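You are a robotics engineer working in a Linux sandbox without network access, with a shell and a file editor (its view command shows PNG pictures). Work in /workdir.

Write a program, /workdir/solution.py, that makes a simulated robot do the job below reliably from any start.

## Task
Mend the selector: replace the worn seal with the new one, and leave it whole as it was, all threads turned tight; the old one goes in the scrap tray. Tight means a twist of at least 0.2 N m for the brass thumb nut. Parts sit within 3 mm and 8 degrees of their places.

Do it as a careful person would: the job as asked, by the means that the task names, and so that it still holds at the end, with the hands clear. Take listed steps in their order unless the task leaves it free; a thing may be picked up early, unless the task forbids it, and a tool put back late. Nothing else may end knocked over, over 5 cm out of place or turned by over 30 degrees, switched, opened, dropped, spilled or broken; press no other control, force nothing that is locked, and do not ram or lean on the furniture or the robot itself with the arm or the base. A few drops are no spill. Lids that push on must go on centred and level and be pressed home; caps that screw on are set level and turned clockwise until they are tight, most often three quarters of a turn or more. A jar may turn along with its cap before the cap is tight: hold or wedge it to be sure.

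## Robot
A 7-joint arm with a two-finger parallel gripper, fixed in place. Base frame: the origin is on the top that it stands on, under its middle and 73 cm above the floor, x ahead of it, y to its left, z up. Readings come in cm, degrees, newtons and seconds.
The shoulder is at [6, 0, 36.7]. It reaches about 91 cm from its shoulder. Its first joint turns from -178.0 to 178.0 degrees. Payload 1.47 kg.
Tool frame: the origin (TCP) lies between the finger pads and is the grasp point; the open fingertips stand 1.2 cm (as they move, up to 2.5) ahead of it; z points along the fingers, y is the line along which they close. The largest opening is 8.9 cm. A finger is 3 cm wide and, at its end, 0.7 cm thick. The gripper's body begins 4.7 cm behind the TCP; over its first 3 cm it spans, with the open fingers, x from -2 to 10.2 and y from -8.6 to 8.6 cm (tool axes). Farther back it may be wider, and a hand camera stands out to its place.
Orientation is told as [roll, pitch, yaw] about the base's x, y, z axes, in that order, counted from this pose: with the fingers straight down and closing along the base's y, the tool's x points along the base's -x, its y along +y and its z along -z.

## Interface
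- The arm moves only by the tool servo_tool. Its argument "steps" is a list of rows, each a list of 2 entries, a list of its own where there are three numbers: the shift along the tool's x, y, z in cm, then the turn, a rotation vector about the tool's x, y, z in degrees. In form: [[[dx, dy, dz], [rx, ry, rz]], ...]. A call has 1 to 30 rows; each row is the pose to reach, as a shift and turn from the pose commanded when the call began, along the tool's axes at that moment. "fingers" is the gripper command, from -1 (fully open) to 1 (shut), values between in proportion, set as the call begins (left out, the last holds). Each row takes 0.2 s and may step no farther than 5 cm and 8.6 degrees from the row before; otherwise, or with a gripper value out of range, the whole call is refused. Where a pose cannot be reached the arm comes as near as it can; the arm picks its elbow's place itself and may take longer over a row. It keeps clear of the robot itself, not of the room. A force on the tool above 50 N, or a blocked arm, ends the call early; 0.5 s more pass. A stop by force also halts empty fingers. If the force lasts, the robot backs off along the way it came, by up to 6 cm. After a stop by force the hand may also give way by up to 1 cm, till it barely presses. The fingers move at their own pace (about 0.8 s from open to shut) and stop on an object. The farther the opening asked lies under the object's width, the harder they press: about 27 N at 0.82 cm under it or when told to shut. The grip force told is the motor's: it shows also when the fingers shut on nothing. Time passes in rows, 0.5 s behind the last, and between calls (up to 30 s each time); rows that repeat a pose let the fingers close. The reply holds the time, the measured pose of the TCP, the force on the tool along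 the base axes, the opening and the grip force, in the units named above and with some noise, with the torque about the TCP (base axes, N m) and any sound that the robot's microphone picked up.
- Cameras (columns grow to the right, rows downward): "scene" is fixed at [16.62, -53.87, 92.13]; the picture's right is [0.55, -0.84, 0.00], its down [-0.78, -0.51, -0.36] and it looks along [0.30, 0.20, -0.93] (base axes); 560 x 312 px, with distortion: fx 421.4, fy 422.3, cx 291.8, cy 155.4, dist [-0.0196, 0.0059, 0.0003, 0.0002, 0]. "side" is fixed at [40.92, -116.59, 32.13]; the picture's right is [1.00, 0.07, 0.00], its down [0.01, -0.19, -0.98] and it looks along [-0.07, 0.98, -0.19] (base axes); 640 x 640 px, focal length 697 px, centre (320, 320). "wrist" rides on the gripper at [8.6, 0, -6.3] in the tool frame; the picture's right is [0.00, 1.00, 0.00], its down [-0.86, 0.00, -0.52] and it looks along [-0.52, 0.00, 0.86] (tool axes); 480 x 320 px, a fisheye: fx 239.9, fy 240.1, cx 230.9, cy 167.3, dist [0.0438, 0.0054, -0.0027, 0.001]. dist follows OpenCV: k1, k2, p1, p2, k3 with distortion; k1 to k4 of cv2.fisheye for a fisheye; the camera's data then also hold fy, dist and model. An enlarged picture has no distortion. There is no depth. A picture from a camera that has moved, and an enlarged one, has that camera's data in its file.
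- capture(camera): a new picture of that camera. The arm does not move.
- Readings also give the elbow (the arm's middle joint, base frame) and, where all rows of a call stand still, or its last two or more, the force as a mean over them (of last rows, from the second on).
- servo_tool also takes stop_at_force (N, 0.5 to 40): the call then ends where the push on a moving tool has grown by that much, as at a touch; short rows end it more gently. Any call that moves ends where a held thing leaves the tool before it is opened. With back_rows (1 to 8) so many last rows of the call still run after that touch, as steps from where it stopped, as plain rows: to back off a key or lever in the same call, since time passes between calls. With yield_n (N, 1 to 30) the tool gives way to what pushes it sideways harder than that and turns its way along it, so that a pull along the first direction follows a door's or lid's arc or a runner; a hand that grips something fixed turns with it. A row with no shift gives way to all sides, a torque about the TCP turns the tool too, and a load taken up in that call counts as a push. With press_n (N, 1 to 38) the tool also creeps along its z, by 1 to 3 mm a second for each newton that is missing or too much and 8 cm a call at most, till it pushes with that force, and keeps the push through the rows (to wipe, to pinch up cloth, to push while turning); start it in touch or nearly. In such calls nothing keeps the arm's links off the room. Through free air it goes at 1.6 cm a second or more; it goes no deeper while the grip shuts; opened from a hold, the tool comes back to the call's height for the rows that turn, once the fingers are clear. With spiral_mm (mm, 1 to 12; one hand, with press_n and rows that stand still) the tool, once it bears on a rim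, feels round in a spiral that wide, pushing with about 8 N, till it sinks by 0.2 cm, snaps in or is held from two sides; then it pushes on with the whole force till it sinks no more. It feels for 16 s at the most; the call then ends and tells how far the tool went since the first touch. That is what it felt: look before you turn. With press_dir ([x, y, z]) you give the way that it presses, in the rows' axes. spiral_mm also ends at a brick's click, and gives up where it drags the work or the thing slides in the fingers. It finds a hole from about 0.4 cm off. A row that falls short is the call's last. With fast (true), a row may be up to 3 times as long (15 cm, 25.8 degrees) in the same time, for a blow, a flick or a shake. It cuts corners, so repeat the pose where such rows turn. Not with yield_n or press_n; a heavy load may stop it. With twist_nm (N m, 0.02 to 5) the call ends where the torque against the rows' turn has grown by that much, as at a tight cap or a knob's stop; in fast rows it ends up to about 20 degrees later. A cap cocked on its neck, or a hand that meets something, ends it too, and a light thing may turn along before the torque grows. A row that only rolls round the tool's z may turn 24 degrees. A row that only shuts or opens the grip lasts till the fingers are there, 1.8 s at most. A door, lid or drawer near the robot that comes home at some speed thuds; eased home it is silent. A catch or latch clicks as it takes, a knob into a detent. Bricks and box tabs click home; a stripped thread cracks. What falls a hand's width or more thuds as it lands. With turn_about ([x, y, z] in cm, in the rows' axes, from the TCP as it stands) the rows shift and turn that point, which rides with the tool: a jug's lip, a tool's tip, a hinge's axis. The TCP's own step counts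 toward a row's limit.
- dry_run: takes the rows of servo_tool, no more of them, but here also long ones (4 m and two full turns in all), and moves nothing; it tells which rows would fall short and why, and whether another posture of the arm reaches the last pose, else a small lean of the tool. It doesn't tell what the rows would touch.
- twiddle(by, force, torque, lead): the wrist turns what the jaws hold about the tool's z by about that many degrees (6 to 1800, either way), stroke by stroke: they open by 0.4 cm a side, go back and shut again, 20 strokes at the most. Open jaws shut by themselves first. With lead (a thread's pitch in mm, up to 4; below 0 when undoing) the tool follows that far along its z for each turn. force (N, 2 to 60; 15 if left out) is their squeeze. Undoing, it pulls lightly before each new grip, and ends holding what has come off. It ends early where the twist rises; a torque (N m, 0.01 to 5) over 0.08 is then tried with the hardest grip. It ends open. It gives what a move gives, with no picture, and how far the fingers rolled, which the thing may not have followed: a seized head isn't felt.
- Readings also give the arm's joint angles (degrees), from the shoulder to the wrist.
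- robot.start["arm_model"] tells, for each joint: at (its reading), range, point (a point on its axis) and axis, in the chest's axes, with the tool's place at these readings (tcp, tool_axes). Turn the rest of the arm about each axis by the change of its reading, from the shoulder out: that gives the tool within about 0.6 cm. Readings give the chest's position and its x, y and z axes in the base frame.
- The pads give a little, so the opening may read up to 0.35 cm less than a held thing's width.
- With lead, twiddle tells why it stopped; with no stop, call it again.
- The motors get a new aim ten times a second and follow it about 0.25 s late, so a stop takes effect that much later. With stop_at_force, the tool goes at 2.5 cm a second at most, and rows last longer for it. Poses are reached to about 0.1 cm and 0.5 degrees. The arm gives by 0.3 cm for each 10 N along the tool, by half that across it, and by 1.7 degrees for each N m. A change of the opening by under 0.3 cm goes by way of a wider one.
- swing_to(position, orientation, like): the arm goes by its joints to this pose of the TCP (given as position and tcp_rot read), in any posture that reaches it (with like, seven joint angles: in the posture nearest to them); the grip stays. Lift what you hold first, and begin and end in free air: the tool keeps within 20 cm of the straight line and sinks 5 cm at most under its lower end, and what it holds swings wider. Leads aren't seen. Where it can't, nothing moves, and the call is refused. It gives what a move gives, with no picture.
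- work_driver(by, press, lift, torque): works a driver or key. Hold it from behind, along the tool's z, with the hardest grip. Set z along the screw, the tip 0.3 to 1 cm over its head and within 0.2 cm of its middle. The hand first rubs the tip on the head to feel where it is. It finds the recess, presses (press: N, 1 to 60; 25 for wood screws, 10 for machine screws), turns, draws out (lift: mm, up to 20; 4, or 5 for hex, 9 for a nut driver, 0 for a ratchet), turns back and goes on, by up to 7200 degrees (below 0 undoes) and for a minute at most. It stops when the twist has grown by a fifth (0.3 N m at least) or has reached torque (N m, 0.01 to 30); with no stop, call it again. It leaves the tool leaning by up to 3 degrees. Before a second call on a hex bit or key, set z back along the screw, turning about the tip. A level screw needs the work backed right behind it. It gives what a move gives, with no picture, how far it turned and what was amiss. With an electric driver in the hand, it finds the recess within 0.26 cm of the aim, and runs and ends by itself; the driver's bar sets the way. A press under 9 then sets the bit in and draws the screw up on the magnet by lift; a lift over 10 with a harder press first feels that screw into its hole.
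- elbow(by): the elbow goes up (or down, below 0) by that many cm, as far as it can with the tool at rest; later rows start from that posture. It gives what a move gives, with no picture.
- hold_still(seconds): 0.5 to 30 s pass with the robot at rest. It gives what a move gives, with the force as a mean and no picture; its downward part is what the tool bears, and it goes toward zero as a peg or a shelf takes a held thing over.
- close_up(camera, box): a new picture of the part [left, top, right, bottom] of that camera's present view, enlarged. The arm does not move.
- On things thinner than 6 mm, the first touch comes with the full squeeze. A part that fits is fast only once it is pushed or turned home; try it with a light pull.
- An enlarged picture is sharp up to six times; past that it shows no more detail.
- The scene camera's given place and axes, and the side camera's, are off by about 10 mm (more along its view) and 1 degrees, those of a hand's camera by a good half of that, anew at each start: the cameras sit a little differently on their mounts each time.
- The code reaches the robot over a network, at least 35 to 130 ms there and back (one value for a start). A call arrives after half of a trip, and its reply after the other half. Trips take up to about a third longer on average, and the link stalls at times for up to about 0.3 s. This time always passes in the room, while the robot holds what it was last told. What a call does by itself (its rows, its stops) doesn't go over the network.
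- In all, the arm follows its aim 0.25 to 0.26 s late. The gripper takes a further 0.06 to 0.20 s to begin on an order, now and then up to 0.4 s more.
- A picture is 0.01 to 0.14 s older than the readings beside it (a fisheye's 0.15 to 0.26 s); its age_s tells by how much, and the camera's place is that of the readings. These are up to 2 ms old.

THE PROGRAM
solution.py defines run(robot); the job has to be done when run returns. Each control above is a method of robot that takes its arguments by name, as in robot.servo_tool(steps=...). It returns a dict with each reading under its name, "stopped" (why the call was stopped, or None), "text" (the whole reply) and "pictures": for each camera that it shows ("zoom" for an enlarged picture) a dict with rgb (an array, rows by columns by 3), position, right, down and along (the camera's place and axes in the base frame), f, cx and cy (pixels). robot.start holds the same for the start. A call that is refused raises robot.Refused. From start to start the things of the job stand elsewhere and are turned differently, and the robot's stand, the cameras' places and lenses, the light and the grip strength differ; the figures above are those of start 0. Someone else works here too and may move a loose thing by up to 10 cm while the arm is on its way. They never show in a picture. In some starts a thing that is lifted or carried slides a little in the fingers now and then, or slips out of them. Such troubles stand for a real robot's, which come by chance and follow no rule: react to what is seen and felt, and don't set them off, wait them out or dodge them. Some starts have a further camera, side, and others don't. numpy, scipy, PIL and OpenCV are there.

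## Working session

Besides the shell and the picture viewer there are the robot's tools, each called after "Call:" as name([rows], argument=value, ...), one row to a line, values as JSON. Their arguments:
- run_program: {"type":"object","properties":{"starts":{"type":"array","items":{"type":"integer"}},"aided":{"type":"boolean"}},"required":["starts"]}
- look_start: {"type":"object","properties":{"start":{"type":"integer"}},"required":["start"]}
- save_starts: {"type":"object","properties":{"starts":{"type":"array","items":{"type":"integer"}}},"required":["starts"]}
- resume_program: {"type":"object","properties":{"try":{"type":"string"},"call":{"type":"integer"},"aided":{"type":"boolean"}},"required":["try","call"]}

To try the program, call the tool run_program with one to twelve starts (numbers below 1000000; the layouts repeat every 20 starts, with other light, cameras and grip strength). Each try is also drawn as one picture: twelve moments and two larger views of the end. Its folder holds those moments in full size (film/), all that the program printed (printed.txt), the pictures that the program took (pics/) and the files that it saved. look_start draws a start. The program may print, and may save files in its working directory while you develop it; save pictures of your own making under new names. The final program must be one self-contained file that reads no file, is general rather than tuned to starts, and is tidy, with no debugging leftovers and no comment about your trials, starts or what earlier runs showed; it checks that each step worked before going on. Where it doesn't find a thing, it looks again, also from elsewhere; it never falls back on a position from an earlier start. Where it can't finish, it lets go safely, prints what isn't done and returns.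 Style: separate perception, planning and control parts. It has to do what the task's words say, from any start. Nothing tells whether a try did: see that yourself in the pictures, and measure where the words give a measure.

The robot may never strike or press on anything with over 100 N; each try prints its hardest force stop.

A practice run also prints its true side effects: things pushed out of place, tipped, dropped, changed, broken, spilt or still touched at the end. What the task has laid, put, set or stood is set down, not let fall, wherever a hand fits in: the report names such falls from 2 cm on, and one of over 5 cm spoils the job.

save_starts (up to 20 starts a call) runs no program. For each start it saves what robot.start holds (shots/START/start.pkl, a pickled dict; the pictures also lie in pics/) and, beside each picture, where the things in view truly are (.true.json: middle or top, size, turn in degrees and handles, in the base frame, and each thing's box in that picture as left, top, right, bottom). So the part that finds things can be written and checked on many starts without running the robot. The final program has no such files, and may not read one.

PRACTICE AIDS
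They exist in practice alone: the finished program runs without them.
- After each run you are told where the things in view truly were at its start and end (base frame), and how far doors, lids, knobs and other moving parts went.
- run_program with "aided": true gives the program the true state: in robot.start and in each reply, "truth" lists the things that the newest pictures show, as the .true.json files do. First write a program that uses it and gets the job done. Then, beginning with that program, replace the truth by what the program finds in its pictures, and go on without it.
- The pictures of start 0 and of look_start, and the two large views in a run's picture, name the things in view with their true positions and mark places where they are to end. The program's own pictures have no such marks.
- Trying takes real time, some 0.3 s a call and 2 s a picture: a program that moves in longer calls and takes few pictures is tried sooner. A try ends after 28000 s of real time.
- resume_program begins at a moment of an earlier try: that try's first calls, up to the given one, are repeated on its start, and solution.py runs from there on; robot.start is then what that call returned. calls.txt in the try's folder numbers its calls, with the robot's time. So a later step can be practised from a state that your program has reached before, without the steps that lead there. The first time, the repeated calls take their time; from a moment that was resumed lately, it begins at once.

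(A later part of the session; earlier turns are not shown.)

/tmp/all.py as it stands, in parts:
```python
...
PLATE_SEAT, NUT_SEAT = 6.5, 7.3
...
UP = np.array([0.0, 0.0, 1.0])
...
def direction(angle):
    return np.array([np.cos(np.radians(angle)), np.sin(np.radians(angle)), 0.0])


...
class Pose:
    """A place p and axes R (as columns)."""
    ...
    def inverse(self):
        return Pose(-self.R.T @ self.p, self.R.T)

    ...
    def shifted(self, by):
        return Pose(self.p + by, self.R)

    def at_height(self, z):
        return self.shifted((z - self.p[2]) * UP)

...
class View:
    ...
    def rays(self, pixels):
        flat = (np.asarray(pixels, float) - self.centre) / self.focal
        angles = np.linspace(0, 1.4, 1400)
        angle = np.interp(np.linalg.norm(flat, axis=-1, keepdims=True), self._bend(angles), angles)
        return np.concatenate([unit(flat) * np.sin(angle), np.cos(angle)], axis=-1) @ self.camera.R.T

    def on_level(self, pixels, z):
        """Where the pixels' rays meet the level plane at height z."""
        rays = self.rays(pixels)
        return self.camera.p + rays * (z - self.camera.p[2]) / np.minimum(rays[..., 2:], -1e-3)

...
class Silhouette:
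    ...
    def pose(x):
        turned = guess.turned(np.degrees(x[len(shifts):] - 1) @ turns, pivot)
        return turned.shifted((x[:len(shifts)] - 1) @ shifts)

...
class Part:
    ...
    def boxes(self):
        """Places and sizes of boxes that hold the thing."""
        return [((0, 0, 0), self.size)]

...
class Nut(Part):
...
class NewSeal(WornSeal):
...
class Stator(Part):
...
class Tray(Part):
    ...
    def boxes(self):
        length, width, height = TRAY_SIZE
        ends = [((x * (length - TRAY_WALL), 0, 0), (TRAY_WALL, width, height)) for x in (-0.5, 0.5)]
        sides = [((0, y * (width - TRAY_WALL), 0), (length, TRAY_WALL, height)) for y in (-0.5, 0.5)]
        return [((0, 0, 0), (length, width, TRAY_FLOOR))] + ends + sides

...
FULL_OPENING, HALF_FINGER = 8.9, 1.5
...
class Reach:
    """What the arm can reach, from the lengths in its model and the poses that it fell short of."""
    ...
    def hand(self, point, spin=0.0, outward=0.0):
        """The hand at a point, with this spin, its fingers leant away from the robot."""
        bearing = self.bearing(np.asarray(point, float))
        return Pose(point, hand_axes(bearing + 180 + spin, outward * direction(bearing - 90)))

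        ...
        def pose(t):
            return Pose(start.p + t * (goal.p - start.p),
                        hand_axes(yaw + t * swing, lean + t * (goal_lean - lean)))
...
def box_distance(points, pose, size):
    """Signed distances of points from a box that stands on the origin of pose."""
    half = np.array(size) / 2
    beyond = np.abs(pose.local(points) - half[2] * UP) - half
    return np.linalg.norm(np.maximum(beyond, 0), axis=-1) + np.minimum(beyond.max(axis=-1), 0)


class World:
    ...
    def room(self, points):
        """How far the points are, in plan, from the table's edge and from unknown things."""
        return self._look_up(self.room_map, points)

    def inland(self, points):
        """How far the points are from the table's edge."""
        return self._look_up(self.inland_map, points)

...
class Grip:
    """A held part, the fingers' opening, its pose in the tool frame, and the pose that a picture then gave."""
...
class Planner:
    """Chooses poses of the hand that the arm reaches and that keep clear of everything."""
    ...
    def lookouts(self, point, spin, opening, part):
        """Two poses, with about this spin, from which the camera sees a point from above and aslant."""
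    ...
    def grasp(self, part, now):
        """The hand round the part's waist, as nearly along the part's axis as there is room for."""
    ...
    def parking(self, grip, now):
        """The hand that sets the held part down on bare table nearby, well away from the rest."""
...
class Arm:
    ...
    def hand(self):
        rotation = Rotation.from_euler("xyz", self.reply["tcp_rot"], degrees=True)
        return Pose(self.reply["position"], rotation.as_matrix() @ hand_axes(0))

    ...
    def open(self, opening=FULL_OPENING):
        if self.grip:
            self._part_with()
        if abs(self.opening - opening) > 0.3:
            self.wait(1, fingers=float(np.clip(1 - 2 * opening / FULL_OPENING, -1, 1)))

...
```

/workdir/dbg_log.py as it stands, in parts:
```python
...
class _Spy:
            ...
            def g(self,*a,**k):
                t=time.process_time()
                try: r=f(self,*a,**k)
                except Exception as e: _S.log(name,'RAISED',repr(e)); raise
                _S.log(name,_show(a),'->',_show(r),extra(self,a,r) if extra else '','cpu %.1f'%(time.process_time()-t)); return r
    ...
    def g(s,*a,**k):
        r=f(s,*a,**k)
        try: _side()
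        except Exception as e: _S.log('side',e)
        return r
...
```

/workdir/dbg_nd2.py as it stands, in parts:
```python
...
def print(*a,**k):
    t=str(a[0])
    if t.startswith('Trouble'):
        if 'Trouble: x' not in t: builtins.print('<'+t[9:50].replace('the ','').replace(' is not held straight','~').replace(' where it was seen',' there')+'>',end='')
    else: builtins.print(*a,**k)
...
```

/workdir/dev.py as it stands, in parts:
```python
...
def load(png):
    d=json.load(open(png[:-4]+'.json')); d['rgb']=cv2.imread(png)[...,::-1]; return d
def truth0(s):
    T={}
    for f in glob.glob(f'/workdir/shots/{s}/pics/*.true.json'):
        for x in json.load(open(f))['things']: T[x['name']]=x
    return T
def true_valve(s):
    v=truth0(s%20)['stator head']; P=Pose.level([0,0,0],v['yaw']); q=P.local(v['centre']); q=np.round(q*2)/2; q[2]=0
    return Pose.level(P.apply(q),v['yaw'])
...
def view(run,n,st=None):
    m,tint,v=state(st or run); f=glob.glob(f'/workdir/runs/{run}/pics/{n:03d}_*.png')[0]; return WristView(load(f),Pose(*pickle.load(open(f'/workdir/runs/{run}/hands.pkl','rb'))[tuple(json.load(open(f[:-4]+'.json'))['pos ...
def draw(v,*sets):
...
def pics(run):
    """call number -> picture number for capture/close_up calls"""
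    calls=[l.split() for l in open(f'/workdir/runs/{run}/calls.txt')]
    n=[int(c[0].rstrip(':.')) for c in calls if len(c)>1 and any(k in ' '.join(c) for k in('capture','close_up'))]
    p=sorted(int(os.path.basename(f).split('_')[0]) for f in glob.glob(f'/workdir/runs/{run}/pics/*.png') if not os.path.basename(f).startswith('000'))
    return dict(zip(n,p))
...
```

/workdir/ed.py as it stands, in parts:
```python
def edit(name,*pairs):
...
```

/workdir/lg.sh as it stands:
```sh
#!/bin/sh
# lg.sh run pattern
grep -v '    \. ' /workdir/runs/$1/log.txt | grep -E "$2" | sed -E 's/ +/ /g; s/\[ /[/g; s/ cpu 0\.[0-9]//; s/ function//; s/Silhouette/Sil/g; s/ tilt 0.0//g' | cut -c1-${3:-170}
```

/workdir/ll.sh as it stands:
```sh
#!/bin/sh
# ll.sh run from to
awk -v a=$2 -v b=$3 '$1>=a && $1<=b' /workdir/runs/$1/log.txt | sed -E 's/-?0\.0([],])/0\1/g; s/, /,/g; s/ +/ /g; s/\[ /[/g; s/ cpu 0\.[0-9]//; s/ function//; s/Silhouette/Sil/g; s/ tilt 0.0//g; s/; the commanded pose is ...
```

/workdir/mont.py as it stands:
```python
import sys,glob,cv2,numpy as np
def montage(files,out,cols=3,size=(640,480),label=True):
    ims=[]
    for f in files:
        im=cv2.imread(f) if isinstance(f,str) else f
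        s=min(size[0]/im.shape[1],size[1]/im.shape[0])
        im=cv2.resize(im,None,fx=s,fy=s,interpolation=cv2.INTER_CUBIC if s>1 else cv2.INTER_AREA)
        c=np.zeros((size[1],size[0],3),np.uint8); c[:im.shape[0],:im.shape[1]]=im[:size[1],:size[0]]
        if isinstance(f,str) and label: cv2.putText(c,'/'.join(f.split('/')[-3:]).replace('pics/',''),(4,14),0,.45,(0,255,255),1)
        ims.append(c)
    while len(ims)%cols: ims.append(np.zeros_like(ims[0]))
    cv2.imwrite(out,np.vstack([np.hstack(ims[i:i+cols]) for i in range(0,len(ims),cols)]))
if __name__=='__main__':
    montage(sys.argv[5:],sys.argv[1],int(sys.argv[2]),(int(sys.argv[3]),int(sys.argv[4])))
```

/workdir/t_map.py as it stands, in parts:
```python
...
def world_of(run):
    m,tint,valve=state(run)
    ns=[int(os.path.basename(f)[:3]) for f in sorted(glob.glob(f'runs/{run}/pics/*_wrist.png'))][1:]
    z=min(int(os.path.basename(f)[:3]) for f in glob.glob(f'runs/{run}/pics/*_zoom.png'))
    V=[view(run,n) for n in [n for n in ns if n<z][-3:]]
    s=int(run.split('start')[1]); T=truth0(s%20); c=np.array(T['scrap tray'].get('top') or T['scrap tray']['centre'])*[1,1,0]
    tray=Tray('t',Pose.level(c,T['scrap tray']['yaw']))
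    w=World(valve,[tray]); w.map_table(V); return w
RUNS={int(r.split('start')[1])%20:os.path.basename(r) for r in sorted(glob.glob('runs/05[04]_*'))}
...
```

View /workdir/pics/m.png

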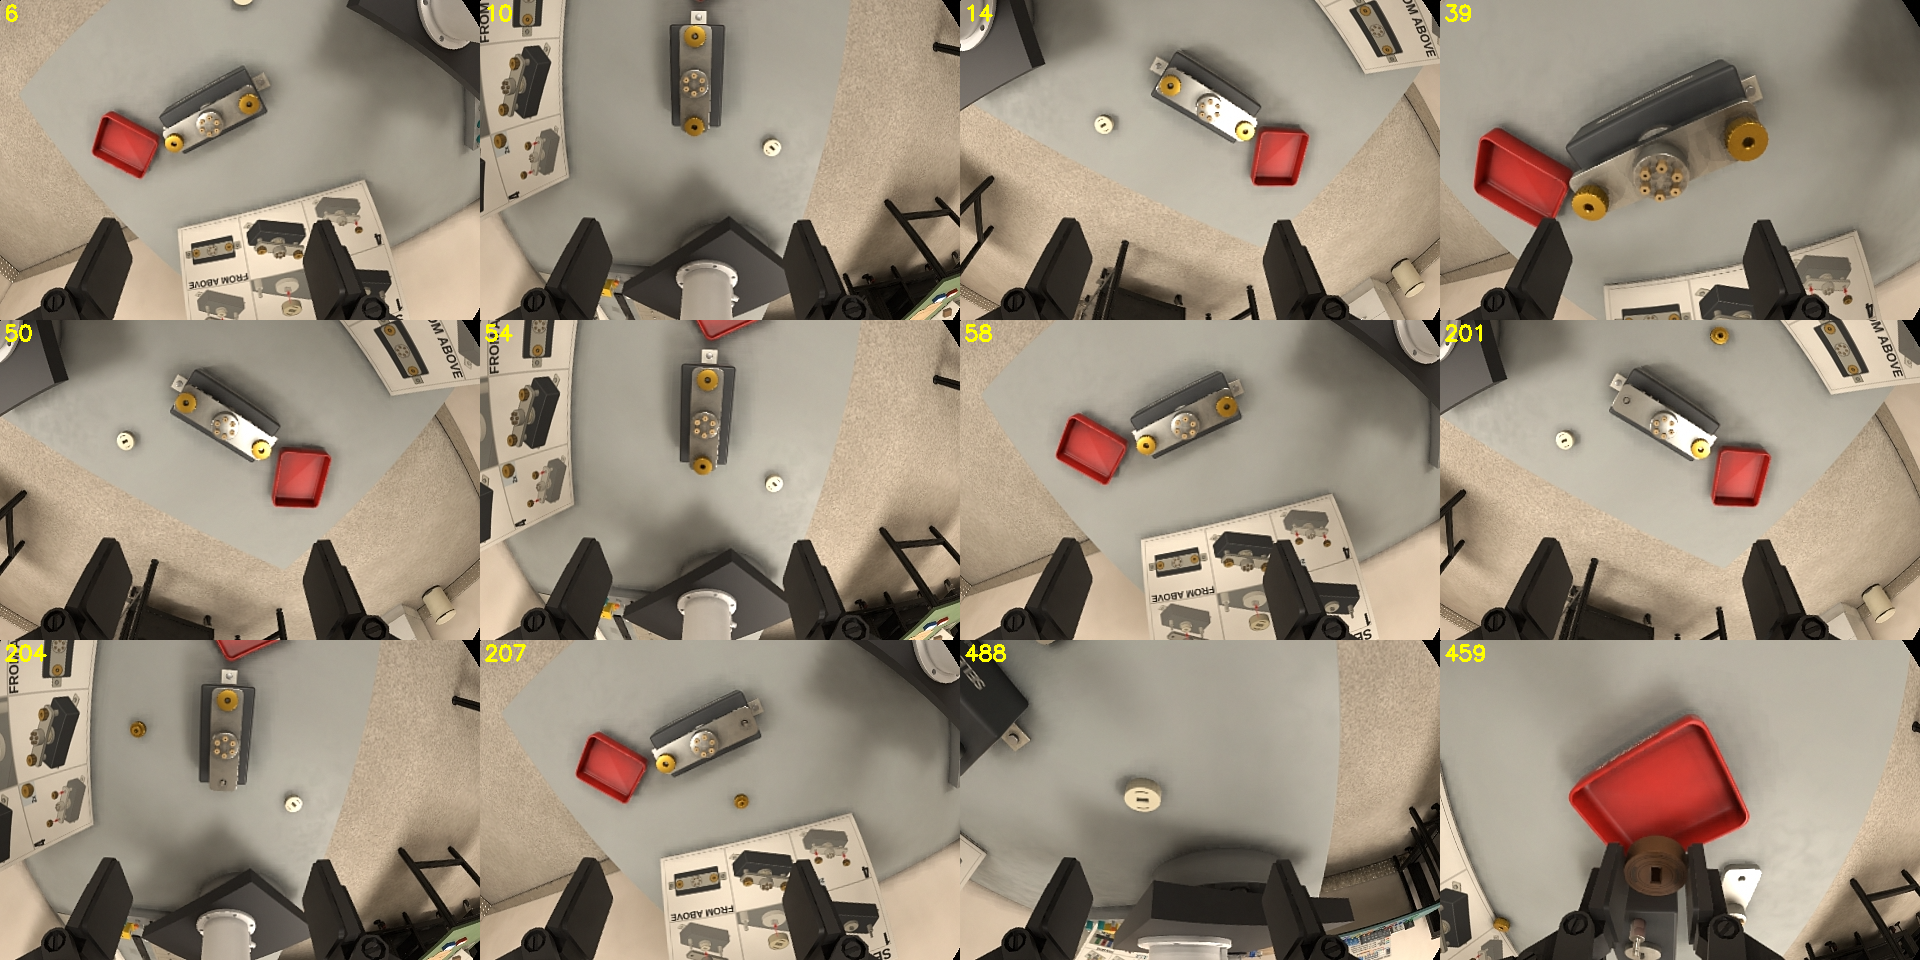

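```bash
cd /workdir && sed -n 1,75p src/b_view.py; cat > t_stand.py <<'E'
from dev import *
run='063_start52'
ims=[]
for n,(x,y) in ((14,(30,10)),(50,(20,10)),(10,(190,180)),(488,(130,200)),(488,(290,200)),(6,(320,0))):
    im=cv2.imread(glob.glob(f'runs/{run}/pics/{n:03d}_*.png')[0])
    im=np.clip((im/255.)**0.5*255,0,255).astype(np.uint8)
    im=cv2.resize(im[y:y+120,x:x+120],None,fx=4,fy=4,interpolation=cv2.INTER_CUBIC)
    cv2.putText(im,f'{n} {x},{y}',(4,20),0,.7,(0,255,255),2)
    ims.append(im)
montage(ims,'pics/m.png',3,(480,480))
E
python3 t_stand.py
```

```text
# ============================================================================
# Perception
# ============================================================================

class View:
    """One picture with its camera; tint is the colour that grey shows in."""

    def __init__(self, picture, tint=1.0):
        self.picture = picture
        rgb = np.ascontiguousarray(np.asarray(picture["rgb"]) / tint, np.float32)
        axes = np.column_stack([picture[name] for name in ("right", "down", "along")])
        self.camera = Pose(picture["position"], Rotation.from_matrix(axes).as_matrix())
        self.focal = np.array([picture["f"], picture.get("fy", picture["f"])], float)
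        self.centre = np.array([picture["cx"], picture["cy"]], float)
        self.size = np.array(rgb.shape[1::-1])
        self.fisheye = picture.get("model") == "fisheye"
        self.dist = np.array(picture.get("dist", np.zeros(5)), float)
        self.smooth = cv2.GaussianBlur(rgb, (0, 0), 0.8)
        hue, self.saturation, self.value = cv2.split(cv2.cvtColor(self.smooth, cv2.COLOR_RGB2HSV))
        self.hue = wrap(hue)
        self.grey = self.smooth.mean(axis=2)

    def _bend(self, angle):
        """Distance from the picture's centre, in focal lengths, of a ray at this angle."""
        k = self.dist
        if self.fisheye:
            return angle * np.polyval([k[3], k[2], k[1], k[0], 1], angle ** 2)
        r = np.tan(np.minimum(angle, 1.4))
        return r * np.polyval([k[1], k[0], 1], np.minimum(r, 1.2) ** 2)

    def project(self, points):
        local = self.camera.local(points)
        angle = np.arctan2(np.hypot(local[..., 0], local[..., 1]), local[..., 2])
        return unit(local[..., :2]) * self._bend(angle)[..., None] * self.focal + self.centre

    def rays(self, pixels):
        flat = (np.asarray(pixels, float) - self.centre) / self.focal
        angles = np.linspace(0, 1.4, 1400)
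        angle = np.interp(np.linalg.norm(flat, axis=-1, keepdims=True), self._bend(angles), angles)
        return np.concatenate([unit(flat) * np.sin(angle), np.cos(angle)], axis=-1) @ self.camera.R.T

    def on_level(self, pixels, z):
        """Where the pixels' rays meet the level plane at height z."""
        rays = self.rays(pixels)
        return self.camera.p + rays * (z - self.camera.p[2]) / np.minimum(rays[..., 2:], -1e-3)

    def scale_at(self, point):
        """Pixels per cm at a point."""
        local = self.camera.local(point)
        return self.focal[0] / max(np.linalg.norm(local) if self.fisheye else local[2], 1.0)

    def inside(self, pixels, margin=0):
        return np.all((pixels >= margin) & (pixels <= self.size - 1 - margin), axis=-1)

    def sample(self, image, points, outside=np.nan):
        """The image's values where the points show."""
        pixels = np.rint(self.project(points)).astype(int)
        seen = self.inside(pixels)
        pixels = np.clip(pixels, 0, self.size - 1)
        values = image[pixels[..., 1], pixels[..., 0]].astype(float)
        values[~seen] = outside
        return values


class WristView(View):
    """A wrist picture. Its camera's given pose is rough, so the hand's pose and the mount are used."""

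    def __init__(self, picture, hand, mount, tint):
        super().__init__(picture, tint)
        self.hand, self.camera = hand, hand @ mount


def brass_masks(view):
    """Pixels that are surely brass and those that may be: its flanks show pale, and steel mirrors it."""
    hued = (view.hue > 27) & (view.hue < 75) & (view.value > 18)
```

View /workdir/pics/m.png

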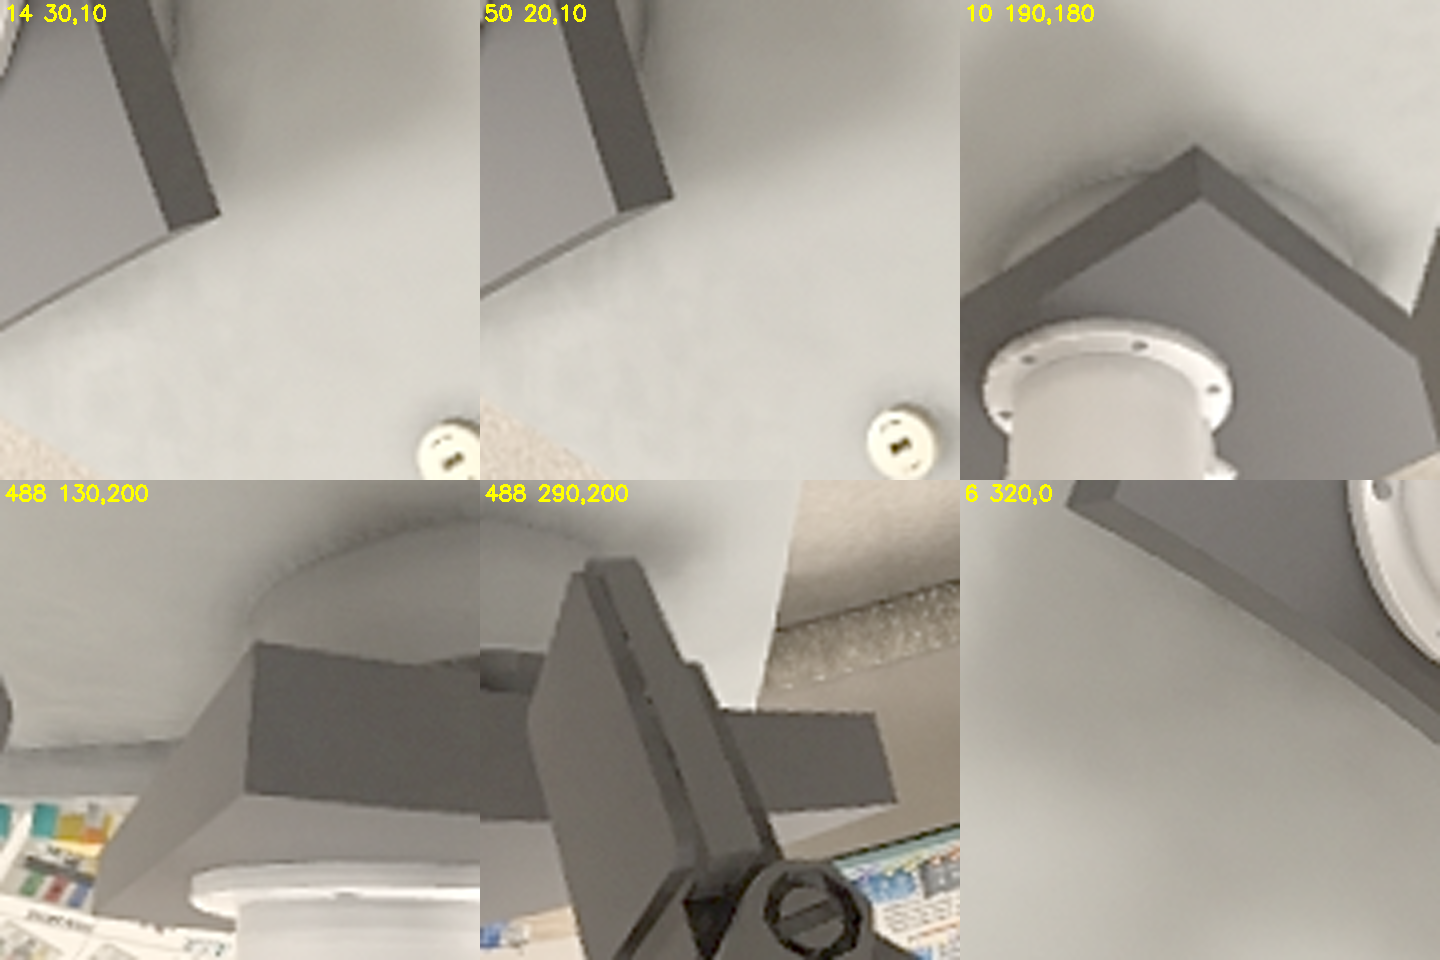

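```bash
cd /workdir && cat > t_stand.py <<'E'
from dev import *
run='063_start52'
V={n:view(run,n) for n in (14,10,488)}
def tri(obs):
    A=np.zeros((3,3));b=np.zeros(3)
    for n,p in obs.items():
        r=V[n].rays(np.array(p)-0.375); M=np.eye(3)-np.outer(r,r); A+=M; b+=M@V[n].camera.p
    return np.linalg.solve(A,b)
lo=tri({14:(85,63.25),10:(248.75,216.75),488:(194.25,240.5)}); hi=tri({14:(72.5,68),10:(250.75,229.5),488:(191.5,278)})
print(lo,hi)
print(V[488].on_level(np.array([388.75,258.25]),lo[2]),V[488].on_level(np.array([394,280.5]),hi[2]),V[488].camera.p)
for n,p in ((488,(247.5,208.75)),(488,(192.5,233.75)),(10,(225,225)),(10,(287.5,240)),(10,(202.5,240))):
    print(V[n].on_level(np.array(p),0))
import pickle
for s in range(20):
    st=pickle.load(open(f'shots/{s}/start.pkl','rb')); r=Reach(st); print(s,r.shoulder,st['chest position'],true_valve(s).p, truth0(s).get('new seal',{}).get('centre'))
E
python3 t_stand.py
```

```text
[ 13.729 -12.73    6.704] [ 13.784 -12.921  10.101]
[-13.825 -12.89    6.704] [-13.156 -13.199  10.101] [ 18.115 -32.37   14.734]
[ 6.532 -9.036  0.   ]
[10.935  1.22   0.   ]
[10.571 -3.544  0.   ]
[ -3.612 -10.66    0.   ]
[10.597  3.89   0.   ]
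0 [ 6.   0.  36.7] [0.0, 0.0, 36.7] [ 44.901 -35.709   0.   ] [27.9, -24.9, 0.6]
1 [ 6.    -0.012 36.71 ] [-0.0, -0.01, 36.71] [67.   6.5  0. ] [41.0, 7.1, 0.6]
2 [ 5.99 -0.01 36.71] [-0.01, -0.01, 36.71] [ 41.366 -32.173   0.   ] [39.9, -16.3, 0.6]
3 [ 5.99  0.01 36.68] [-0.01, 0.01, 36.68] [ 48.437 -39.244   0.   ] [32.5, -45.2, 0.6]
4 [ 6.01  0.   36.69] [0.01, -0.0, 36.69] [ 44.901 -35.709   0.   ] [47.7, -28.4, 0.6]
5 [ 6.    0.01 36.71] [-0.0, 0.01, 36.71] [ 51.972 -35.709   0.   ] [42.5, -25.0, 0.6]
6 [ 5.99  0.01 36.69] [-0.01, 0.01, 36.69] [ 41.366 -25.102   0.   ] [24.9, -21.8, 0.6]
7 [ 6.01  0.01 36.69] [0.01, 0.01, 36.69] [ 51.972 -35.709   0.   ] [27.3, -27.9, 0.6]
8 [ 6.     0.012 36.7  ] [0.0, 0.01, 36.7] [ 11.5 -42.    0. ] [4.4, -42.4, 0.6]
9 [ 6.    0.01 36.7 ] [0.0, 0.01, 36.7] [ 41.366 -32.173   0.   ] [35.2, -48.0, 0.6]
10 [ 5.99  0.01 36.7 ] [-0.01, 0.01, 36.7] [ 44.901 -28.638   0.   ] [41.0, -35.2, 0.6]
11 [ 6.01   0.011 36.69 ] [0.01, 0.01, 36.69] [35.709 51.972  0.   ] [47.8, 45.6, 0.6]
12 [ 6.   -0.01 36.7 ] [0.0, -0.01, 36.7] [ 34.295 -25.102   0.   ] [16.3, -25.8, 0.6]
13 [ 6.01  0.   36.7 ] [0.01, 0.0, 36.7] [ 44.901 -28.638   0.   ] [42.5, -39.5, 0.6]
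14 [ 6.    0.01 36.7 ] [-0.0, 0.01, 36.7] [ 44.901 -28.638   0.   ] [33.2, -24.4, 0.6]
15 [ 6.01  0.01 36.71] [0.01, 0.01, 36.71] [ 51.972 -35.709   0.   ] [60.6, -22.8, 0.6]
16 [ 5.99  0.   36.69] [-0.01, 0.0, 36.69] [ 44.901 -28.638   0.   ] [42.1, -34.0, 0.6]
17 [ 5.99  0.01 36.73] [-0.01, 0.01, 36.73] [ 44.901 -35.709   0.   ] [35.6, -17.9, 0.6]
18 [ 6.01  0.01 36.68] [0.01, 0.01, 36.68] [ 41.366 -32.173   0.   ] [38.9, -20.0, 0.6]
19 [ 6.01  0.01 36.7 ] [0.01, 0.01, 36.7] [ 48.437 -32.173   0.   ] [34.4, -23.8, 0.6]
```

```bash
cd /workdir && cat t_map.py t_park.py ed.py
```

```text
from dev import *
def world_of(run):
    m,tint,valve=state(run)
    ns=[int(os.path.basename(f)[:3]) for f in sorted(glob.glob(f'runs/{run}/pics/*_wrist.png'))][1:]
    z=min(int(os.path.basename(f)[:3]) for f in glob.glob(f'runs/{run}/pics/*_zoom.png'))
    V=[view(run,n) for n in [n for n in ns if n<z][-3:]]
    s=int(run.split('start')[1]); T=truth0(s%20); c=np.array(T['scrap tray'].get('top') or T['scrap tray']['centre'])*[1,1,0]
    tray=Tray('t',Pose.level(c,T['scrap tray']['yaw']))
    w=World(valve,[tray]); w.map_table(V); return w
RUNS={int(r.split('start')[1])%20:os.path.basename(r) for r in sorted(glob.glob('runs/05[04]_*'))}
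if __name__=='__main__':
    ims=[]
    for s in sorted(RUNS):
        w=world_of(RUNS[s]); im=np.zeros((*w.seen_bare.shape,3),np.uint8); im[w.room_map>0]=(90,60,60); im[w.seen_bare]=(200,200,200); im[w.explained]=(0,0,200)
        y=w.valve.local(w.cells[w.seen_bare])
        print(s,np.percentile(y[:,1],[1,99]),np.percentile(y[:,0],[1,99]))
        im=np.ascontiguousarray(np.rot90(im)); cv2.putText(im,str(s),(3,195),0,.6,(0,255,0),1); im[0]=im[:,0]=(0,255,255); ims.append(im)
    cv2.imwrite('v/maps.png',np.vstack([np.hstack(ims[i:i+5]) for i in range(0,20,5)]))
from t_map import *
for s in sorted(RUNS):
    w=world_of(RUNS[s]); reach=Reach(pickle.load(open(f'shots/{s}/start.pkl','rb'))); pl=Planner(reach,w); T=truth0(s); v=w.valve
    nuts=[Nut('n',Pose(x).at_height(NUT_SEAT)) for x in w.studs]; st=Stator('s',v.at_height(PLATE_SEAT)); new=NewSeal('x',Pose(np.array(T['new seal']['centre'])*[1,1,0]))
    w.things+=[*nuts,st,new]; out=[]
    for p,spin in ((nuts[0],145),(nuts[1],145),(st,0)):
        now=reach.hand(p.pose.p+(3.5 if p is st else 2.9)*UP,spin); g=Grip(p,p.waist[0],now.inverse()@p.pose)
        h=pl.parking(g,now.shifted(2*UP)); p.pose=h@g.pose; q=v.inverse()@p.pose
        out.append('%s spin %d room %.0f'%(q.p[:2].round(),reach.spin(h),w.room(p.pose.p))+(' yaw %d'%q.yaw if p is st else ''))
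    print(s,' | '.join(out))
def edit(name,*pairs):
    import glob
    f=glob.glob(f'/workdir/src/{name}_*.py')[0] if len(name)==1 else name; s=open(f).read()
    for a,b in zip(pairs[::2],pairs[1::2]):
        if isinstance(a,tuple):
            i=s.index(a[0]); j=s.index(a[1],i+1) if a[1] else len(s); s=s[:i]+b+s[j:]
        else:
            assert s.count(a)==1,(s.count(a),a); s=s.replace(a,b)
    open(f,'w').write(s)
```

```bash
cd /workdir && cat src/d_parts.py; cat dbg_nd2.py
```

```text
FLAT, FREE = np.eye(3)[:2], np.eye(3)


def slab(size, corner):
    """Corners of a box that stands on the origin and whose upright edges are rounded."""
    rounding = ring(corner, [0, size[2]], 20) @ turn(9 * UP)
    return rounding + np.sign(rounding) * [size[0] / 2 - corner, size[1] / 2 - corner, 0]


class Part:
    """A loose thing: its shape, how it shows in a picture, and where it was last seen."""
    size, solids, masks = None, None, None
    waist = None            # diameter, lower and upper end of the round that the fingers hold
    ledge = 0.0             # height of what juts out under the waist
    rests = (0,)            # the tilts at which it stays lying
    tolerance = 0.06        # the largest misfit of a true sighting

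    def __init__(self, name, pose=None):
        self.name, self.pose = name, pose
        self.fell = False

    @property
    def middle(self):
        return self.pose.apply(self.size[2] / 2 * UP)

    @property
    def toppled(self):
        return 12 < self.pose.tilt < 168

    @property
    def points(self):
        return np.vstack(self.solids)

    @property
    def boxes(self):
        """Places and sizes of boxes that hold the thing."""
        return [((0, 0, 0), self.size)]

    def glimpses(self, view, z):
        """Places over the height z where a wide picture may show the thing."""
        return spots(view, self.masks(view)[1], z + self.size[2] / 2, 0.55 * self.size[1], 1.6 * self.size[0])

    def sight(self, view, point):
        inner, outer = (outline(view, mask, point, self.size[1]) for mask in self.masks(view))
        if inner is None:
            return None
        pixels = np.vstack([inner, inner if outer is None else outer])
        return Silhouette(view, pixels, np.arange(len(pixels)) < len(inner), self.solids)

    def doubt(self, sightings, pose):
        """How much speaks against a pose, on the scale of the misfit."""
        return misfit(sightings, pose) + 0.01 * (pose.tilt > 1)

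    def locate(self, sightings, gap_under):
        """The pose that sightings from several sides show, or None; gap_under(pose) is how it would float."""
        point, landmark = triangulate(sightings), sightings[0].landmark
        yaws = range(0, 180, 20) if any(isinstance(seen, Marks) for seen in sightings) else [0]

        def lying(tilts, turns):
            for tilt in tilts:
                vectors = ring(tilt, [0], 12 if tilt % 180 else 1)
                axes = [turn(vector) @ turn(yaw * UP) for vector in vectors for yaw in yaws]
                yield from best_fits(sightings, [Pose(point - R @ landmark, R) for R in axes], FREE, turns)

        def likeliest(poses, least, most):
            poses = [pose for pose in poses
                     if misfit(sightings, pose) < self.tolerance and least < gap_under(pose) < most]
            return min(poses, key=lambda pose: self.doubt(sightings, pose), default=None)

        resting = list(lying(self.rests, UP))
        return (likeliest(resting, -0.3, 0.3) or likeliest(resting, -0.3, 3.0)
                or likeliest(lying(range(0, 181, 45), FREE), -1.2, 3.0))


class Nut(Part):
    size = (2 * NUT_RADIUS, 2 * NUT_RADIUS, NUT_HEIGHT)
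    solids = [ring(NUT_RADIUS, [COLLAR_HEIGHT, NUT_HEIGHT]), ring(COLLAR_RADIUS, [0, COLLAR_HEIGHT], 18)]
    masks = staticmethod(brass_masks)
    rests = (0, 45, 90, 180)
    waist = (2 * NUT_RADIUS, COLLAR_HEIGHT, NUT_HEIGHT)

    def doubt(self, sightings, pose):
        """An outline also fits the mirrored tilt; the bore, which shows little colour, tells the two apart."""
        def colour_in_bore(view):
            end, colour = NUT_HEIGHT * (pose.local(view.camera.p)[2] > 0), view.saturation * view.value + 1
            bore, face = (view.sample(colour, pose.apply(ring(radius, [end], 12)), 1) for radius in (0.15, 0.58))
            return min(bore.mean() / np.median(face), 1)

        return super().doubt(sightings, pose) + 0.06 * np.mean([colour_in_bore(seen.view) for seen in sightings])


class WornSeal(Part):
    size = (2 * SEAL_RADIUS, 2 * SEAL_RADIUS, SEAL_HEIGHT)
    solids = [ring(SEAL_RADIUS, [0, SEAL_HEIGHT])]
    masks = staticmethod(brown_masks)
    rests = (0, 90)
    waist = (2 * SEAL_RADIUS, 0.0, SEAL_HEIGHT)


class NewSeal(WornSeal):
    masks = staticmethod(cream_masks)
    GROOVES = np.array([[x * GROOVE_LENGTH / 2, y * GROOVE_OFFSET, SEAL_HEIGHT]
                        for x, y in ((1, 1), (-1, 1), (-1, -1), (1, -1))])

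    def sight(self, view, point):
        ends = groove_ends(view, point)
        return super().sight(view, point) if ends is None else Marks(view, ends, self.GROOVES)

    def locate(self, sightings, gap_under):
        """Without grooves in sight, a seal that lies flat is upside down, and one on edge faces as before."""
        pose = super().locate(sightings, gap_under)
        if pose is None or any(isinstance(seen, Marks) for seen in sightings):
            return pose
        expected = (self.pose or Pose()).axis - 2 * UP
        return pose if pose.axis @ expected > 0 else pose @ Pose(SEAL_HEIGHT * UP, turn([180, 0, 0]))


class Stator(Part):
    size = (*PLATE_SIZE[:2], STATOR_HEIGHT)
    solids = [lattice(np.linspace(-0.5, 0.5, 13), (-0.5, 0, 0.5), (0, 1)) * PLATE_SIZE,
              ring(BOSS_RADIUS, [STATOR_HEIGHT], 8)]
    waist = (2 * BOSS_RADIUS, PLATE_SIZE[2], BOSS_TOP)
    ledge = PLATE_SIZE[2]
    boxes = [((0, 0, 0), PLATE_SIZE), ((0, 0, 0), (2 * BOSS_RADIUS, 2 * BOSS_RADIUS, STATOR_HEIGHT))]
    PORTS = ring(PORT_CIRCLE, [STATOR_HEIGHT], 6)

    def glimpses(self, view, z):
        tan = (view.hue > 20) & (view.hue < 50) & (view.saturation > 0.25) & (view.saturation < 0.6)
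        merged = cv2.dilate(tan.astype(np.uint8), disc(view.focal[0] / (view.camera.p[2] - z)))
        return spots(view, merged, z + STATOR_HEIGHT, 2.2, 5.0)

    def sight(self, view, point):
        bores = port_bores(view, point + STATOR_HEIGHT / 2 * UP)
        return None if bores is None else Marks(view, bores, self.PORTS)

    def locate(self, sightings, gap_under):
        """The ports repeat every 60 degrees; the plate's long edges tell which way it lies."""
        pose = super().locate(sightings, gap_under)
        if pose is None:
            return None
        along = np.concatenate([np.linspace(-6, -3, 8), np.linspace(3, 6, 8)])
        across = np.linspace(-0.15, 0.15, 7) + PLATE_SIZE[1] / 2

        def edge_contrast(trial):
            strips = [seen.view.sample(seen.view.grey, trial.apply(lattice(along, side * across, [PLATE_SIZE[2]])))
                      for seen in sightings for side in (-1, 1)]
            steps = np.ptp(np.reshape(strips, (-1, len(across))), axis=1)
            return np.median(np.append(steps[np.isfinite(steps)], 0))

        pose = max((pose @ Pose.level(0 * UP, yaw) for yaw in (0, 60, 120)), key=edge_contrast)
        return pose if pose.R[:, 0] @ self.pose.R[:, 0] > 0 else pose @ Pose.level(0 * UP, 180)


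class Tray(Part):
    size = TRAY_SIZE
    solids = [slab(TRAY_SIZE, 1.0)]
    masks = staticmethod(red_masks)
    tolerance = 0.1

    @property
    def boxes(self):
        length, width, height = TRAY_SIZE
        ends = [((x * (length - TRAY_WALL), 0, 0), (TRAY_WALL, width, height)) for x in (-0.5, 0.5)]
        sides = [((0, y * (width - TRAY_WALL), 0), (length, TRAY_WALL, height)) for y in (-0.5, 0.5)]
        return [((0, 0, 0), (length, width, TRAY_FLOOR))] + ends + sides

    def holds(self, part):
        return bool(np.all(np.abs(self.pose.local(part.middle)) < np.array(TRAY_SIZE) * [0.45, 0.45, 0.85]))

    def locate_in(self, view, place):
        """The tray's pose from one picture of a place on the table, or None."""
        seen = self.sight(view, place)
        if seen is None:
            return None
        guesses = [Pose.level(place * [1, 1, 0], yaw) for yaw in range(0, 180, 15)]
        pose = min(best_fits([seen], guesses, FLAT, UP, count=5), key=lambda trial: misfit([seen], trial))
        return pose if misfit([seen], pose) < self.tolerance + 2.2 / view.scale_at(place) else None



import builtins
def print(*a,**k):
    t=str(a[0])
    if t.startswith('Trouble'):
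        if 'Trouble: x' not in t: builtins.print('<'+t[9:50].replace('the ','').replace(' is not held straight','~').replace(' where it was seen',' there')+'>',end='')
    else: builtins.print(*a,**k)
def _where(part):
    out={}; key='nut' if isinstance(part,Nut) else part.name
    for cam in ('scene','wrist'):
        U=_S.capture(camera=cam).get('truth',[]); U=U['things'] if isinstance(U,dict) else U
        for x in U:
            if key in x['name'] and not _J.scout._taken(part,x['centre']): out[tuple(np.round(_J.world.valve.local(x['centre'])).astype(int).tolist())]=round(x['tilt'])
    return str(out).replace(' ','')
_D={}
_move=Arm.move
def _m(s,*w):
    rng=_D.setdefault('rng',np.random.default_rng(int(abs(s.robot.start['position'][0])*100)+SEED))
    if s.grip and len(w)>=3 and _D.get(s.grip.part.name,0)<LIMIT.get(s.grip.part.name,0)+_D.get('more',0)*isinstance(s.grip.part,Nut):
        part=s.grip.part
        P=[p for a,b in zip([s.aim,*w],w) for p in s._line(a,b,1.6,eased=True)]
        ks=[i for i,p in enumerate(P[:-3]) if i>3 and box_distance(p.p*[1,1,0],_J.world.valve,BODY_SIZE)<2 and min(flat_distance(p.p,q.p) for q in (P[0],P[-1]))>.3]
        if ks:
            _D[part.name]=_D.get(part.name,0)+1; k=int(rng.choice(ks))
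            s.follow(P[:k-1]); at=P[k]@s.grip.pose; s._part_with(fell=True); part.pose=at
            s.follow([p for p in P[k-1:k+4] if p.p[2]>P[k].p[2]-2],fingers=0.1)
            s.feel(s.aim.at_height(25),force=20,step=1); s.settle(2)
            r=_where(part); print('\n'+part.name[:4],str(np.round(_J.world.valve.local(at.p)).astype(int).tolist()).replace(' ',''),r,end=''); _S.log('DROP',part.name,r)
            raise Trouble('x')
    return _move(s,*w)
Arm.move=_m
_fs=Job.fit_stator
def _fs2(s): _fs(s); _D['more']=2
Job.fit_stator=_fs2
Job.tighten_nuts=lambda s:None
SEED=0; LIMIT={'near nut':1,'far nut':1}
```

```bash
cd /workdir && python3 - <<'E'
from ed import edit
edit('f','ROBOT_STAND = (34.0, 34.0, 12.0)','ROBOT_STAND = (28.0, 26.4, 10.4)')
E
cat > t_moved.py <<'E'
from t_map import *
import time
for s in map(int,sys.argv[1:]):
    w=world_of(RUNS[s]); reach=Reach(pickle.load(open(f'shots/{s}/start.pkl','rb'))); pl=Planner(reach,w); T=truth0(s); v=w.valve
    nuts=[Nut('n',Pose(x).at_height(NUT_SEAT)) for x in w.studs]; st=Stator('s',v.at_height(PLATE_SEAT)); new=NewSeal('x',Pose(np.array(T['new seal']['centre'])*[1,1,0]))
    w.things+=[*nuts,st,new]; out=[]
    for p,spin in ((nuts[0],145),(nuts[1],145),(st,0)):
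        now=reach.hand(p.pose.p+(3.5 if p is st else 2.9)*UP,spin); g=Grip(p,p.waist[0],now.inverse()@p.pose)
        h=pl.parking(g,now.shifted(2*UP)); p.pose=h@g.pose
    p0=new.pose.p.copy(); row=''
    for r in (6,10):
        for a in range(0,360,20):
            new.pose=Pose(p0+r*direction(a))
            d=min(box_distance(new.pose.p+.5*UP,*b) for b in w.boxes(new))
            if d<2.0 or w.inland(new.pose.p)<2 or w.room(new.pose.p)<2: row+='#'; continue
            try:
                pl.lookouts(new.middle,0,FULL_OPENING,new)
                h=pl.grasp(new,reach.hand(new.middle+10*UP)); row+=str(int(round((180-h.tilt)/10)))
            except Trouble as e: row+='X' if 'grasp' in str(e) else 'L'
        row+=' '
    print(s,row,flush=True)
E
(python3 t_moved.py 0 1 2 3 4 5 6 7 8 9 > /tmp/a.txt &  python3 t_moved.py 10 11 12 13 14 15 16 17 18 19 > /tmp/b.txt; wait); cat /tmp/a.txt /tmp/b.txt
```

```text
0 0#00000000000###00 ###0011110000###0# 
1 000000000000000000 ##00000000100000#0 
2 000000000000000##0 ####00000001#####0 
3 0000##000000000000 00#0##000#####0000 
4 00000000########00 0####0001######### 
5 00000##0000100#### 00000##000######## 
6 010011111100000000 ##1012222100000### 
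7 0000000000000000#0 0#00001100000000## 
8 ####00000000000### ####00000000000### 
9 000000##0100000000 ###100########0000 
10 ######0##00000000# ##########000000#0 
11 000000000000000000 001100###000000##0 
12 0001122110000000## ##01223220###000## 
13 #####00000000000## ######0##0000000## 
14 ###1000000000##0## ##0#000000000##### 
15 00##0000000000#000 ######00000####000 
16 #######0#0000##### ##########0000#00# 
17 000000000000##0000 #00000011000###100 
18 00000000000#####00 0##000000000#####0 
19 ####000000000###0# #0##000000000##### 
```

```bash
cd /workdir && cat runs/063_start41/printed.txt | cut -c1-400; ./lg.sh 063_start41 'RAISED|DROP' 120 | head -20
```

```text
near [-8,1,10] {(-17,-1,1):180}
far  [5,-5,9] {(3,-6,1):46}<something lies where far nut was to g><something lies where far nut was to g><something lies where far nut was to g><something lies where far nut was to g><something lies where far nut was to g><something lies where far nut was to g><something lies where far nut was to g><something lies where far nut was to g><something lies where far nut was to g><something lies where 
near [-8,0,9] {(-18,15,1):180}<near nut~.><near nut~.>
near [-9,0,9] {(-22,1,1):180}<near nut~.><near nut~.>
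far  [5,1,11] {(3,1,8):0}
far  [5,0,11] {(5,0,8):14}<far nut~.>
137 224.9 DROP near nut {(-17,-1,1):180}
137 224.9 park RAISED Trouble('x')
277 474.0 DROP far nut {(3,-6,1):46}
277 474.0 park RAISED Trouble('x')
299 516.3 park RAISED Blocked('something lies where the far nut was to go')
314 555.0 park RAISED Blocked('something lies where the far nut was to go')
329 593.6 park RAISED Blocked('something lies where the far nut was to go')
344 632.7 park RAISED Blocked('something lies where the far nut was to go')
359 671.6 park RAISED Blocked('something lies where the far nut was to go')
374 710.4 park RAISED Blocked('something lies where the far nut was to go')
389 750.0 park RAISED Blocked('something lies where the far nut was to go')
406 796.9 park RAISED Blocked('something lies where the far nut was to go')
421 838.0 park RAISED Blocked('something lies where the far nut was to go')
436 878.7 park RAISED Blocked('something lies where the far nut was to go')
440 892.8 glance_round RAISED Trouble('the far nut slipped out of the fingers')
605 1167.9 DROP near nut {(-18,15,1):180}
605 1167.9 start_nut RAISED Trouble('x')
629 1208.3 start_nut RAISED BadGrip('the near nut is not held straight')
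655 1259.7 start_nut RAISED BadGrip('the near nut is not held straight')
686 1317.5 DROP near nut {(-22,1,1):180}
```

```bash
cd /workdir && ./ll.sh 063_start41 278 299 210 | grep -vE 'hold_still|close_up|capture' | head -50; python3 -c "
from dev import *
print({k:v for k,v in pics('063_start41').items() if 276<k<316})"
```

```text
278 476.4 . servo 8 [-0.01,0,-3.5,0,0,0] {'stop_at_force': 20.0} p [71.55,-0.38,28.47] F [0.4,-0.4,0.3] M [-0.03,-0.03,0.03] gap 4.02 0.0 j7 -66.6 J [-3,40,4,67,-3,73] E 56
279 479.1 . servo 9 [-3.76,-4.54,9.42,-0.02,0.12,36.3] p [65.98,-2.04,19.03] F [-0.6,-0.3,0.1] M [-0.01,0.01,-0.01] gap 4.02 0.1 j7 -34.6 J [0,33,-2,94,2,53] E 58
280 480.5 . servo 1 [0,0,0,0,0,0] {'fingers': -1.0} p [65.98,-2.02,19.02] F [0.1,0.9,0.2] M [-0.01,-0.02,0] gap 8.88 0.1 j7 -34.6 J [0,34,-2,94,2,53] E 58
281 482.1 . hold_ 0 {'seconds': 1.0} p [65.98,-2.02,19.02] F [0.6,0.7,0.3] M [0.02,-0.01,0.01] gap 8.88 0.0 j7 -34.6 J [0,34,-2,94,2,53] E 58
283 484.3 . servo 7 [7.98,0.02,-0.01,-0.02,0.01,0.03] p [72.79,2.11,19.18] F [-0.1,0.8,0.3] M [-0.02,-0.01,0.03] gap 8.88 0.1 j7 -30.5 J [3,48,-2,69,2,63] E 53
284 485.9 . hold_ 0 {'seconds': 1.0} p [72.77,2.09,19.17] F [0.2,-0.4,-0.1] M [0.03,0.06,-0.01] gap 8.88 0.0 j7 -30.5 J [3,48,-2,69,2,63] E 53
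285 485.9 locate [[Sil Sil]] -> P([3.917 -6.439 0.588] yaw -41.0 tilt 45.0) 0.019
285 485.9 _examine [far nut:P([3.917 -6.439 0.588] yaw -41.0 tilt 45.0) [71.897 1.448 10.088] 30.000] -> True
285 485.9 grasp [far nut:P([3.917 -6.439 0.588] yaw -41.0 tilt 45.0) P([5.762 -4.472 19.098] yaw 31.4 tilt 180.0)] -> P([3.193 -6.417 2.852] yaw -91.8 tilt 180.0) spin -92
286 487.7 . servo 1 [0,0,0,0,0,0] {'fingers': 0.14157303370786511} p [72.77,2.09,19.16] F [1.2,0.1,-0.2] M [0.04,0,-0.02] gap 3.86 0.0 j7 -30.1 J [3,48,-2,69,2,63] E 53
287 492.2 . servo 19 [-3.2,0.33,11.75,0,0.03,123.17] p [70.21,-0.05,7.34] F [-1.3,-0.8,-0.1] M [-0.05,-0.02,-0.01] gap 3.86 0.0 j7 77.7 J [17,56,-24,80,26,50] E 49
288 493.4 . servo 3 [0,0,1.0,0,0,0] {'stop_at_force': 4.0} p [70.2,-0.11,6.33] F [-0.5,-0.1,-0.3] M [0.04,-0.01,-0.02] gap 3.86 0.0 j7 77.4 J [17,57,-23,79,26,49] E 48
289 495.0 . hold_ 0 {'seconds': 1.0} p [70.2,-0.1,6.36] F [0.2,0,-0.1] M [0.01,-0.02,0.01] gap 3.86 0.0 j7 77.4 J [17,57,-23,79,26,49] E 48
290 495.0 fit d [-0.015 -0.034 -0.024] rot [0.004 -0.002 1.063] mis 0.018 chg 0.014
290 495.0 confirm [far nut:P([3.952 -6.425 0.611] yaw -42.1 tilt 45.0)] -> True
291 498.5 . servo 14 [-0.04,-0.03,3.48,0.01,0.03,0] {'stop_at_force': 4.0} p [70.29,0.09,2.84] F [0.6,0.3,-0.7] M [-0.01,-0.01,0] gap 3.86 0.0 j7 77.3 J [16,62,-22,77,27,46] E 46
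292 499.8 . servo 1 [0,0,0,0,0,0] {'fingers': 1.0} p [70.28,0.05,2.83] F [0.4,-1.0,0.2] M [-0.02,0,-0.02] gap 2.53 28.1 j7 77.5 J [16,62,-22,78,27,46] E 46
293 501.5 . hold_ 0 {'seconds': 1.0} p [70.28,0.06,2.83] F [-0.1,-0.3,0.5] M [0,0,0.03] gap 2.53 28.2 j7 77.5 J [16,62,-22,78,27,46] E 46
294 501.5 fit d [0.276 -0.041 0.062] rot [-0.031 0. 17.535] mis 0.020 chg 0.039
294 501.5 confirm [far nut:P([3.985 -6.703 0.55 ] yaw -59.6 tilt 45.0)] -> True
295 503.3 . hold_ 0 {'seconds': 1.0} p [70.27,0.06,2.83] F [-0.9,-0.1,-0.4] M [0,0.01,-0.01] gap 2.53 28.2 j7 77.5 J [16,62,-22,78,27,46] E 46
295 503.3 check_grip [] -> None pose [0.278 -0.519 2.281] sl 45.0 yaw -32.1 shown None
296 505.7 . servo 9 [0,0,-2.4,0,0,0] {'stop_at_force': 15.0} p [70.15,0.05,5.14] F [-0.7,-0.1,-0.8] M [-0.03,0.03,0.01] gap 2.53 28.2 j7 77.7 J [17,58,-23,79,26,48] E 48
296 505.7 pick [far nut:P([3.793 -6.697 0.55 ] yaw -59.6 tilt 45.0)] -> None
296 505.7 parking [Grip P([3.242 -6.394 5.265] yaw -91.8 tilt 180.0)] -> P([-13.175 -6.172 2.457] yaw -92.3 tilt 150.0) spin -90 cpu 1.9
297 513.0 . servo 24 [0.29,16.42,1.61,-28.57,-9.08,-1.75] p [53.71,0.43,3.58] F [-0.6,-0.1,-0.1] M [0,0.01,-0.01] gap 2.53 27.7 j7 71.1 J [14,53,-21,91,26,71] E 50
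298 514.6 . hold_ 0 {'seconds': 1.0} p [53.73,0.4,3.61] F [0.3,-0.1,0.1] M [0,0.02,0.01] gap 2.53 27.4 j7 71.1 J [14,53,-21,91,26,71] E 50
298 514.6 check_grip [] -> None pose [0.278 -0.519 2.281] sl 45.0 yaw -32.1 shown None
299 516.3 . servo 15 [0.33,-1.0,1.82,0,0,0] {'stop_at_force': 3.0} p [53.66,0.32,3.23] F [-1.0,0.3,-0.6] M [-0.02,0.02,-0.03] gap 2.53 28.1 j7 71.0 row 5: the force on the tool changed by as much as was asked; 
299 516.3 _touch_down [P([-13.185 -6.161 2.451] yaw -92.4 tilt 150.0)] -> 0.779
299 516.3 park RAISED Blocked('something lies where the far nut was to go')
{277: 321, 282: 326, 285: 329, 290: 334, 294: 339, 305: 351, 308: 354, 311: 357}
```

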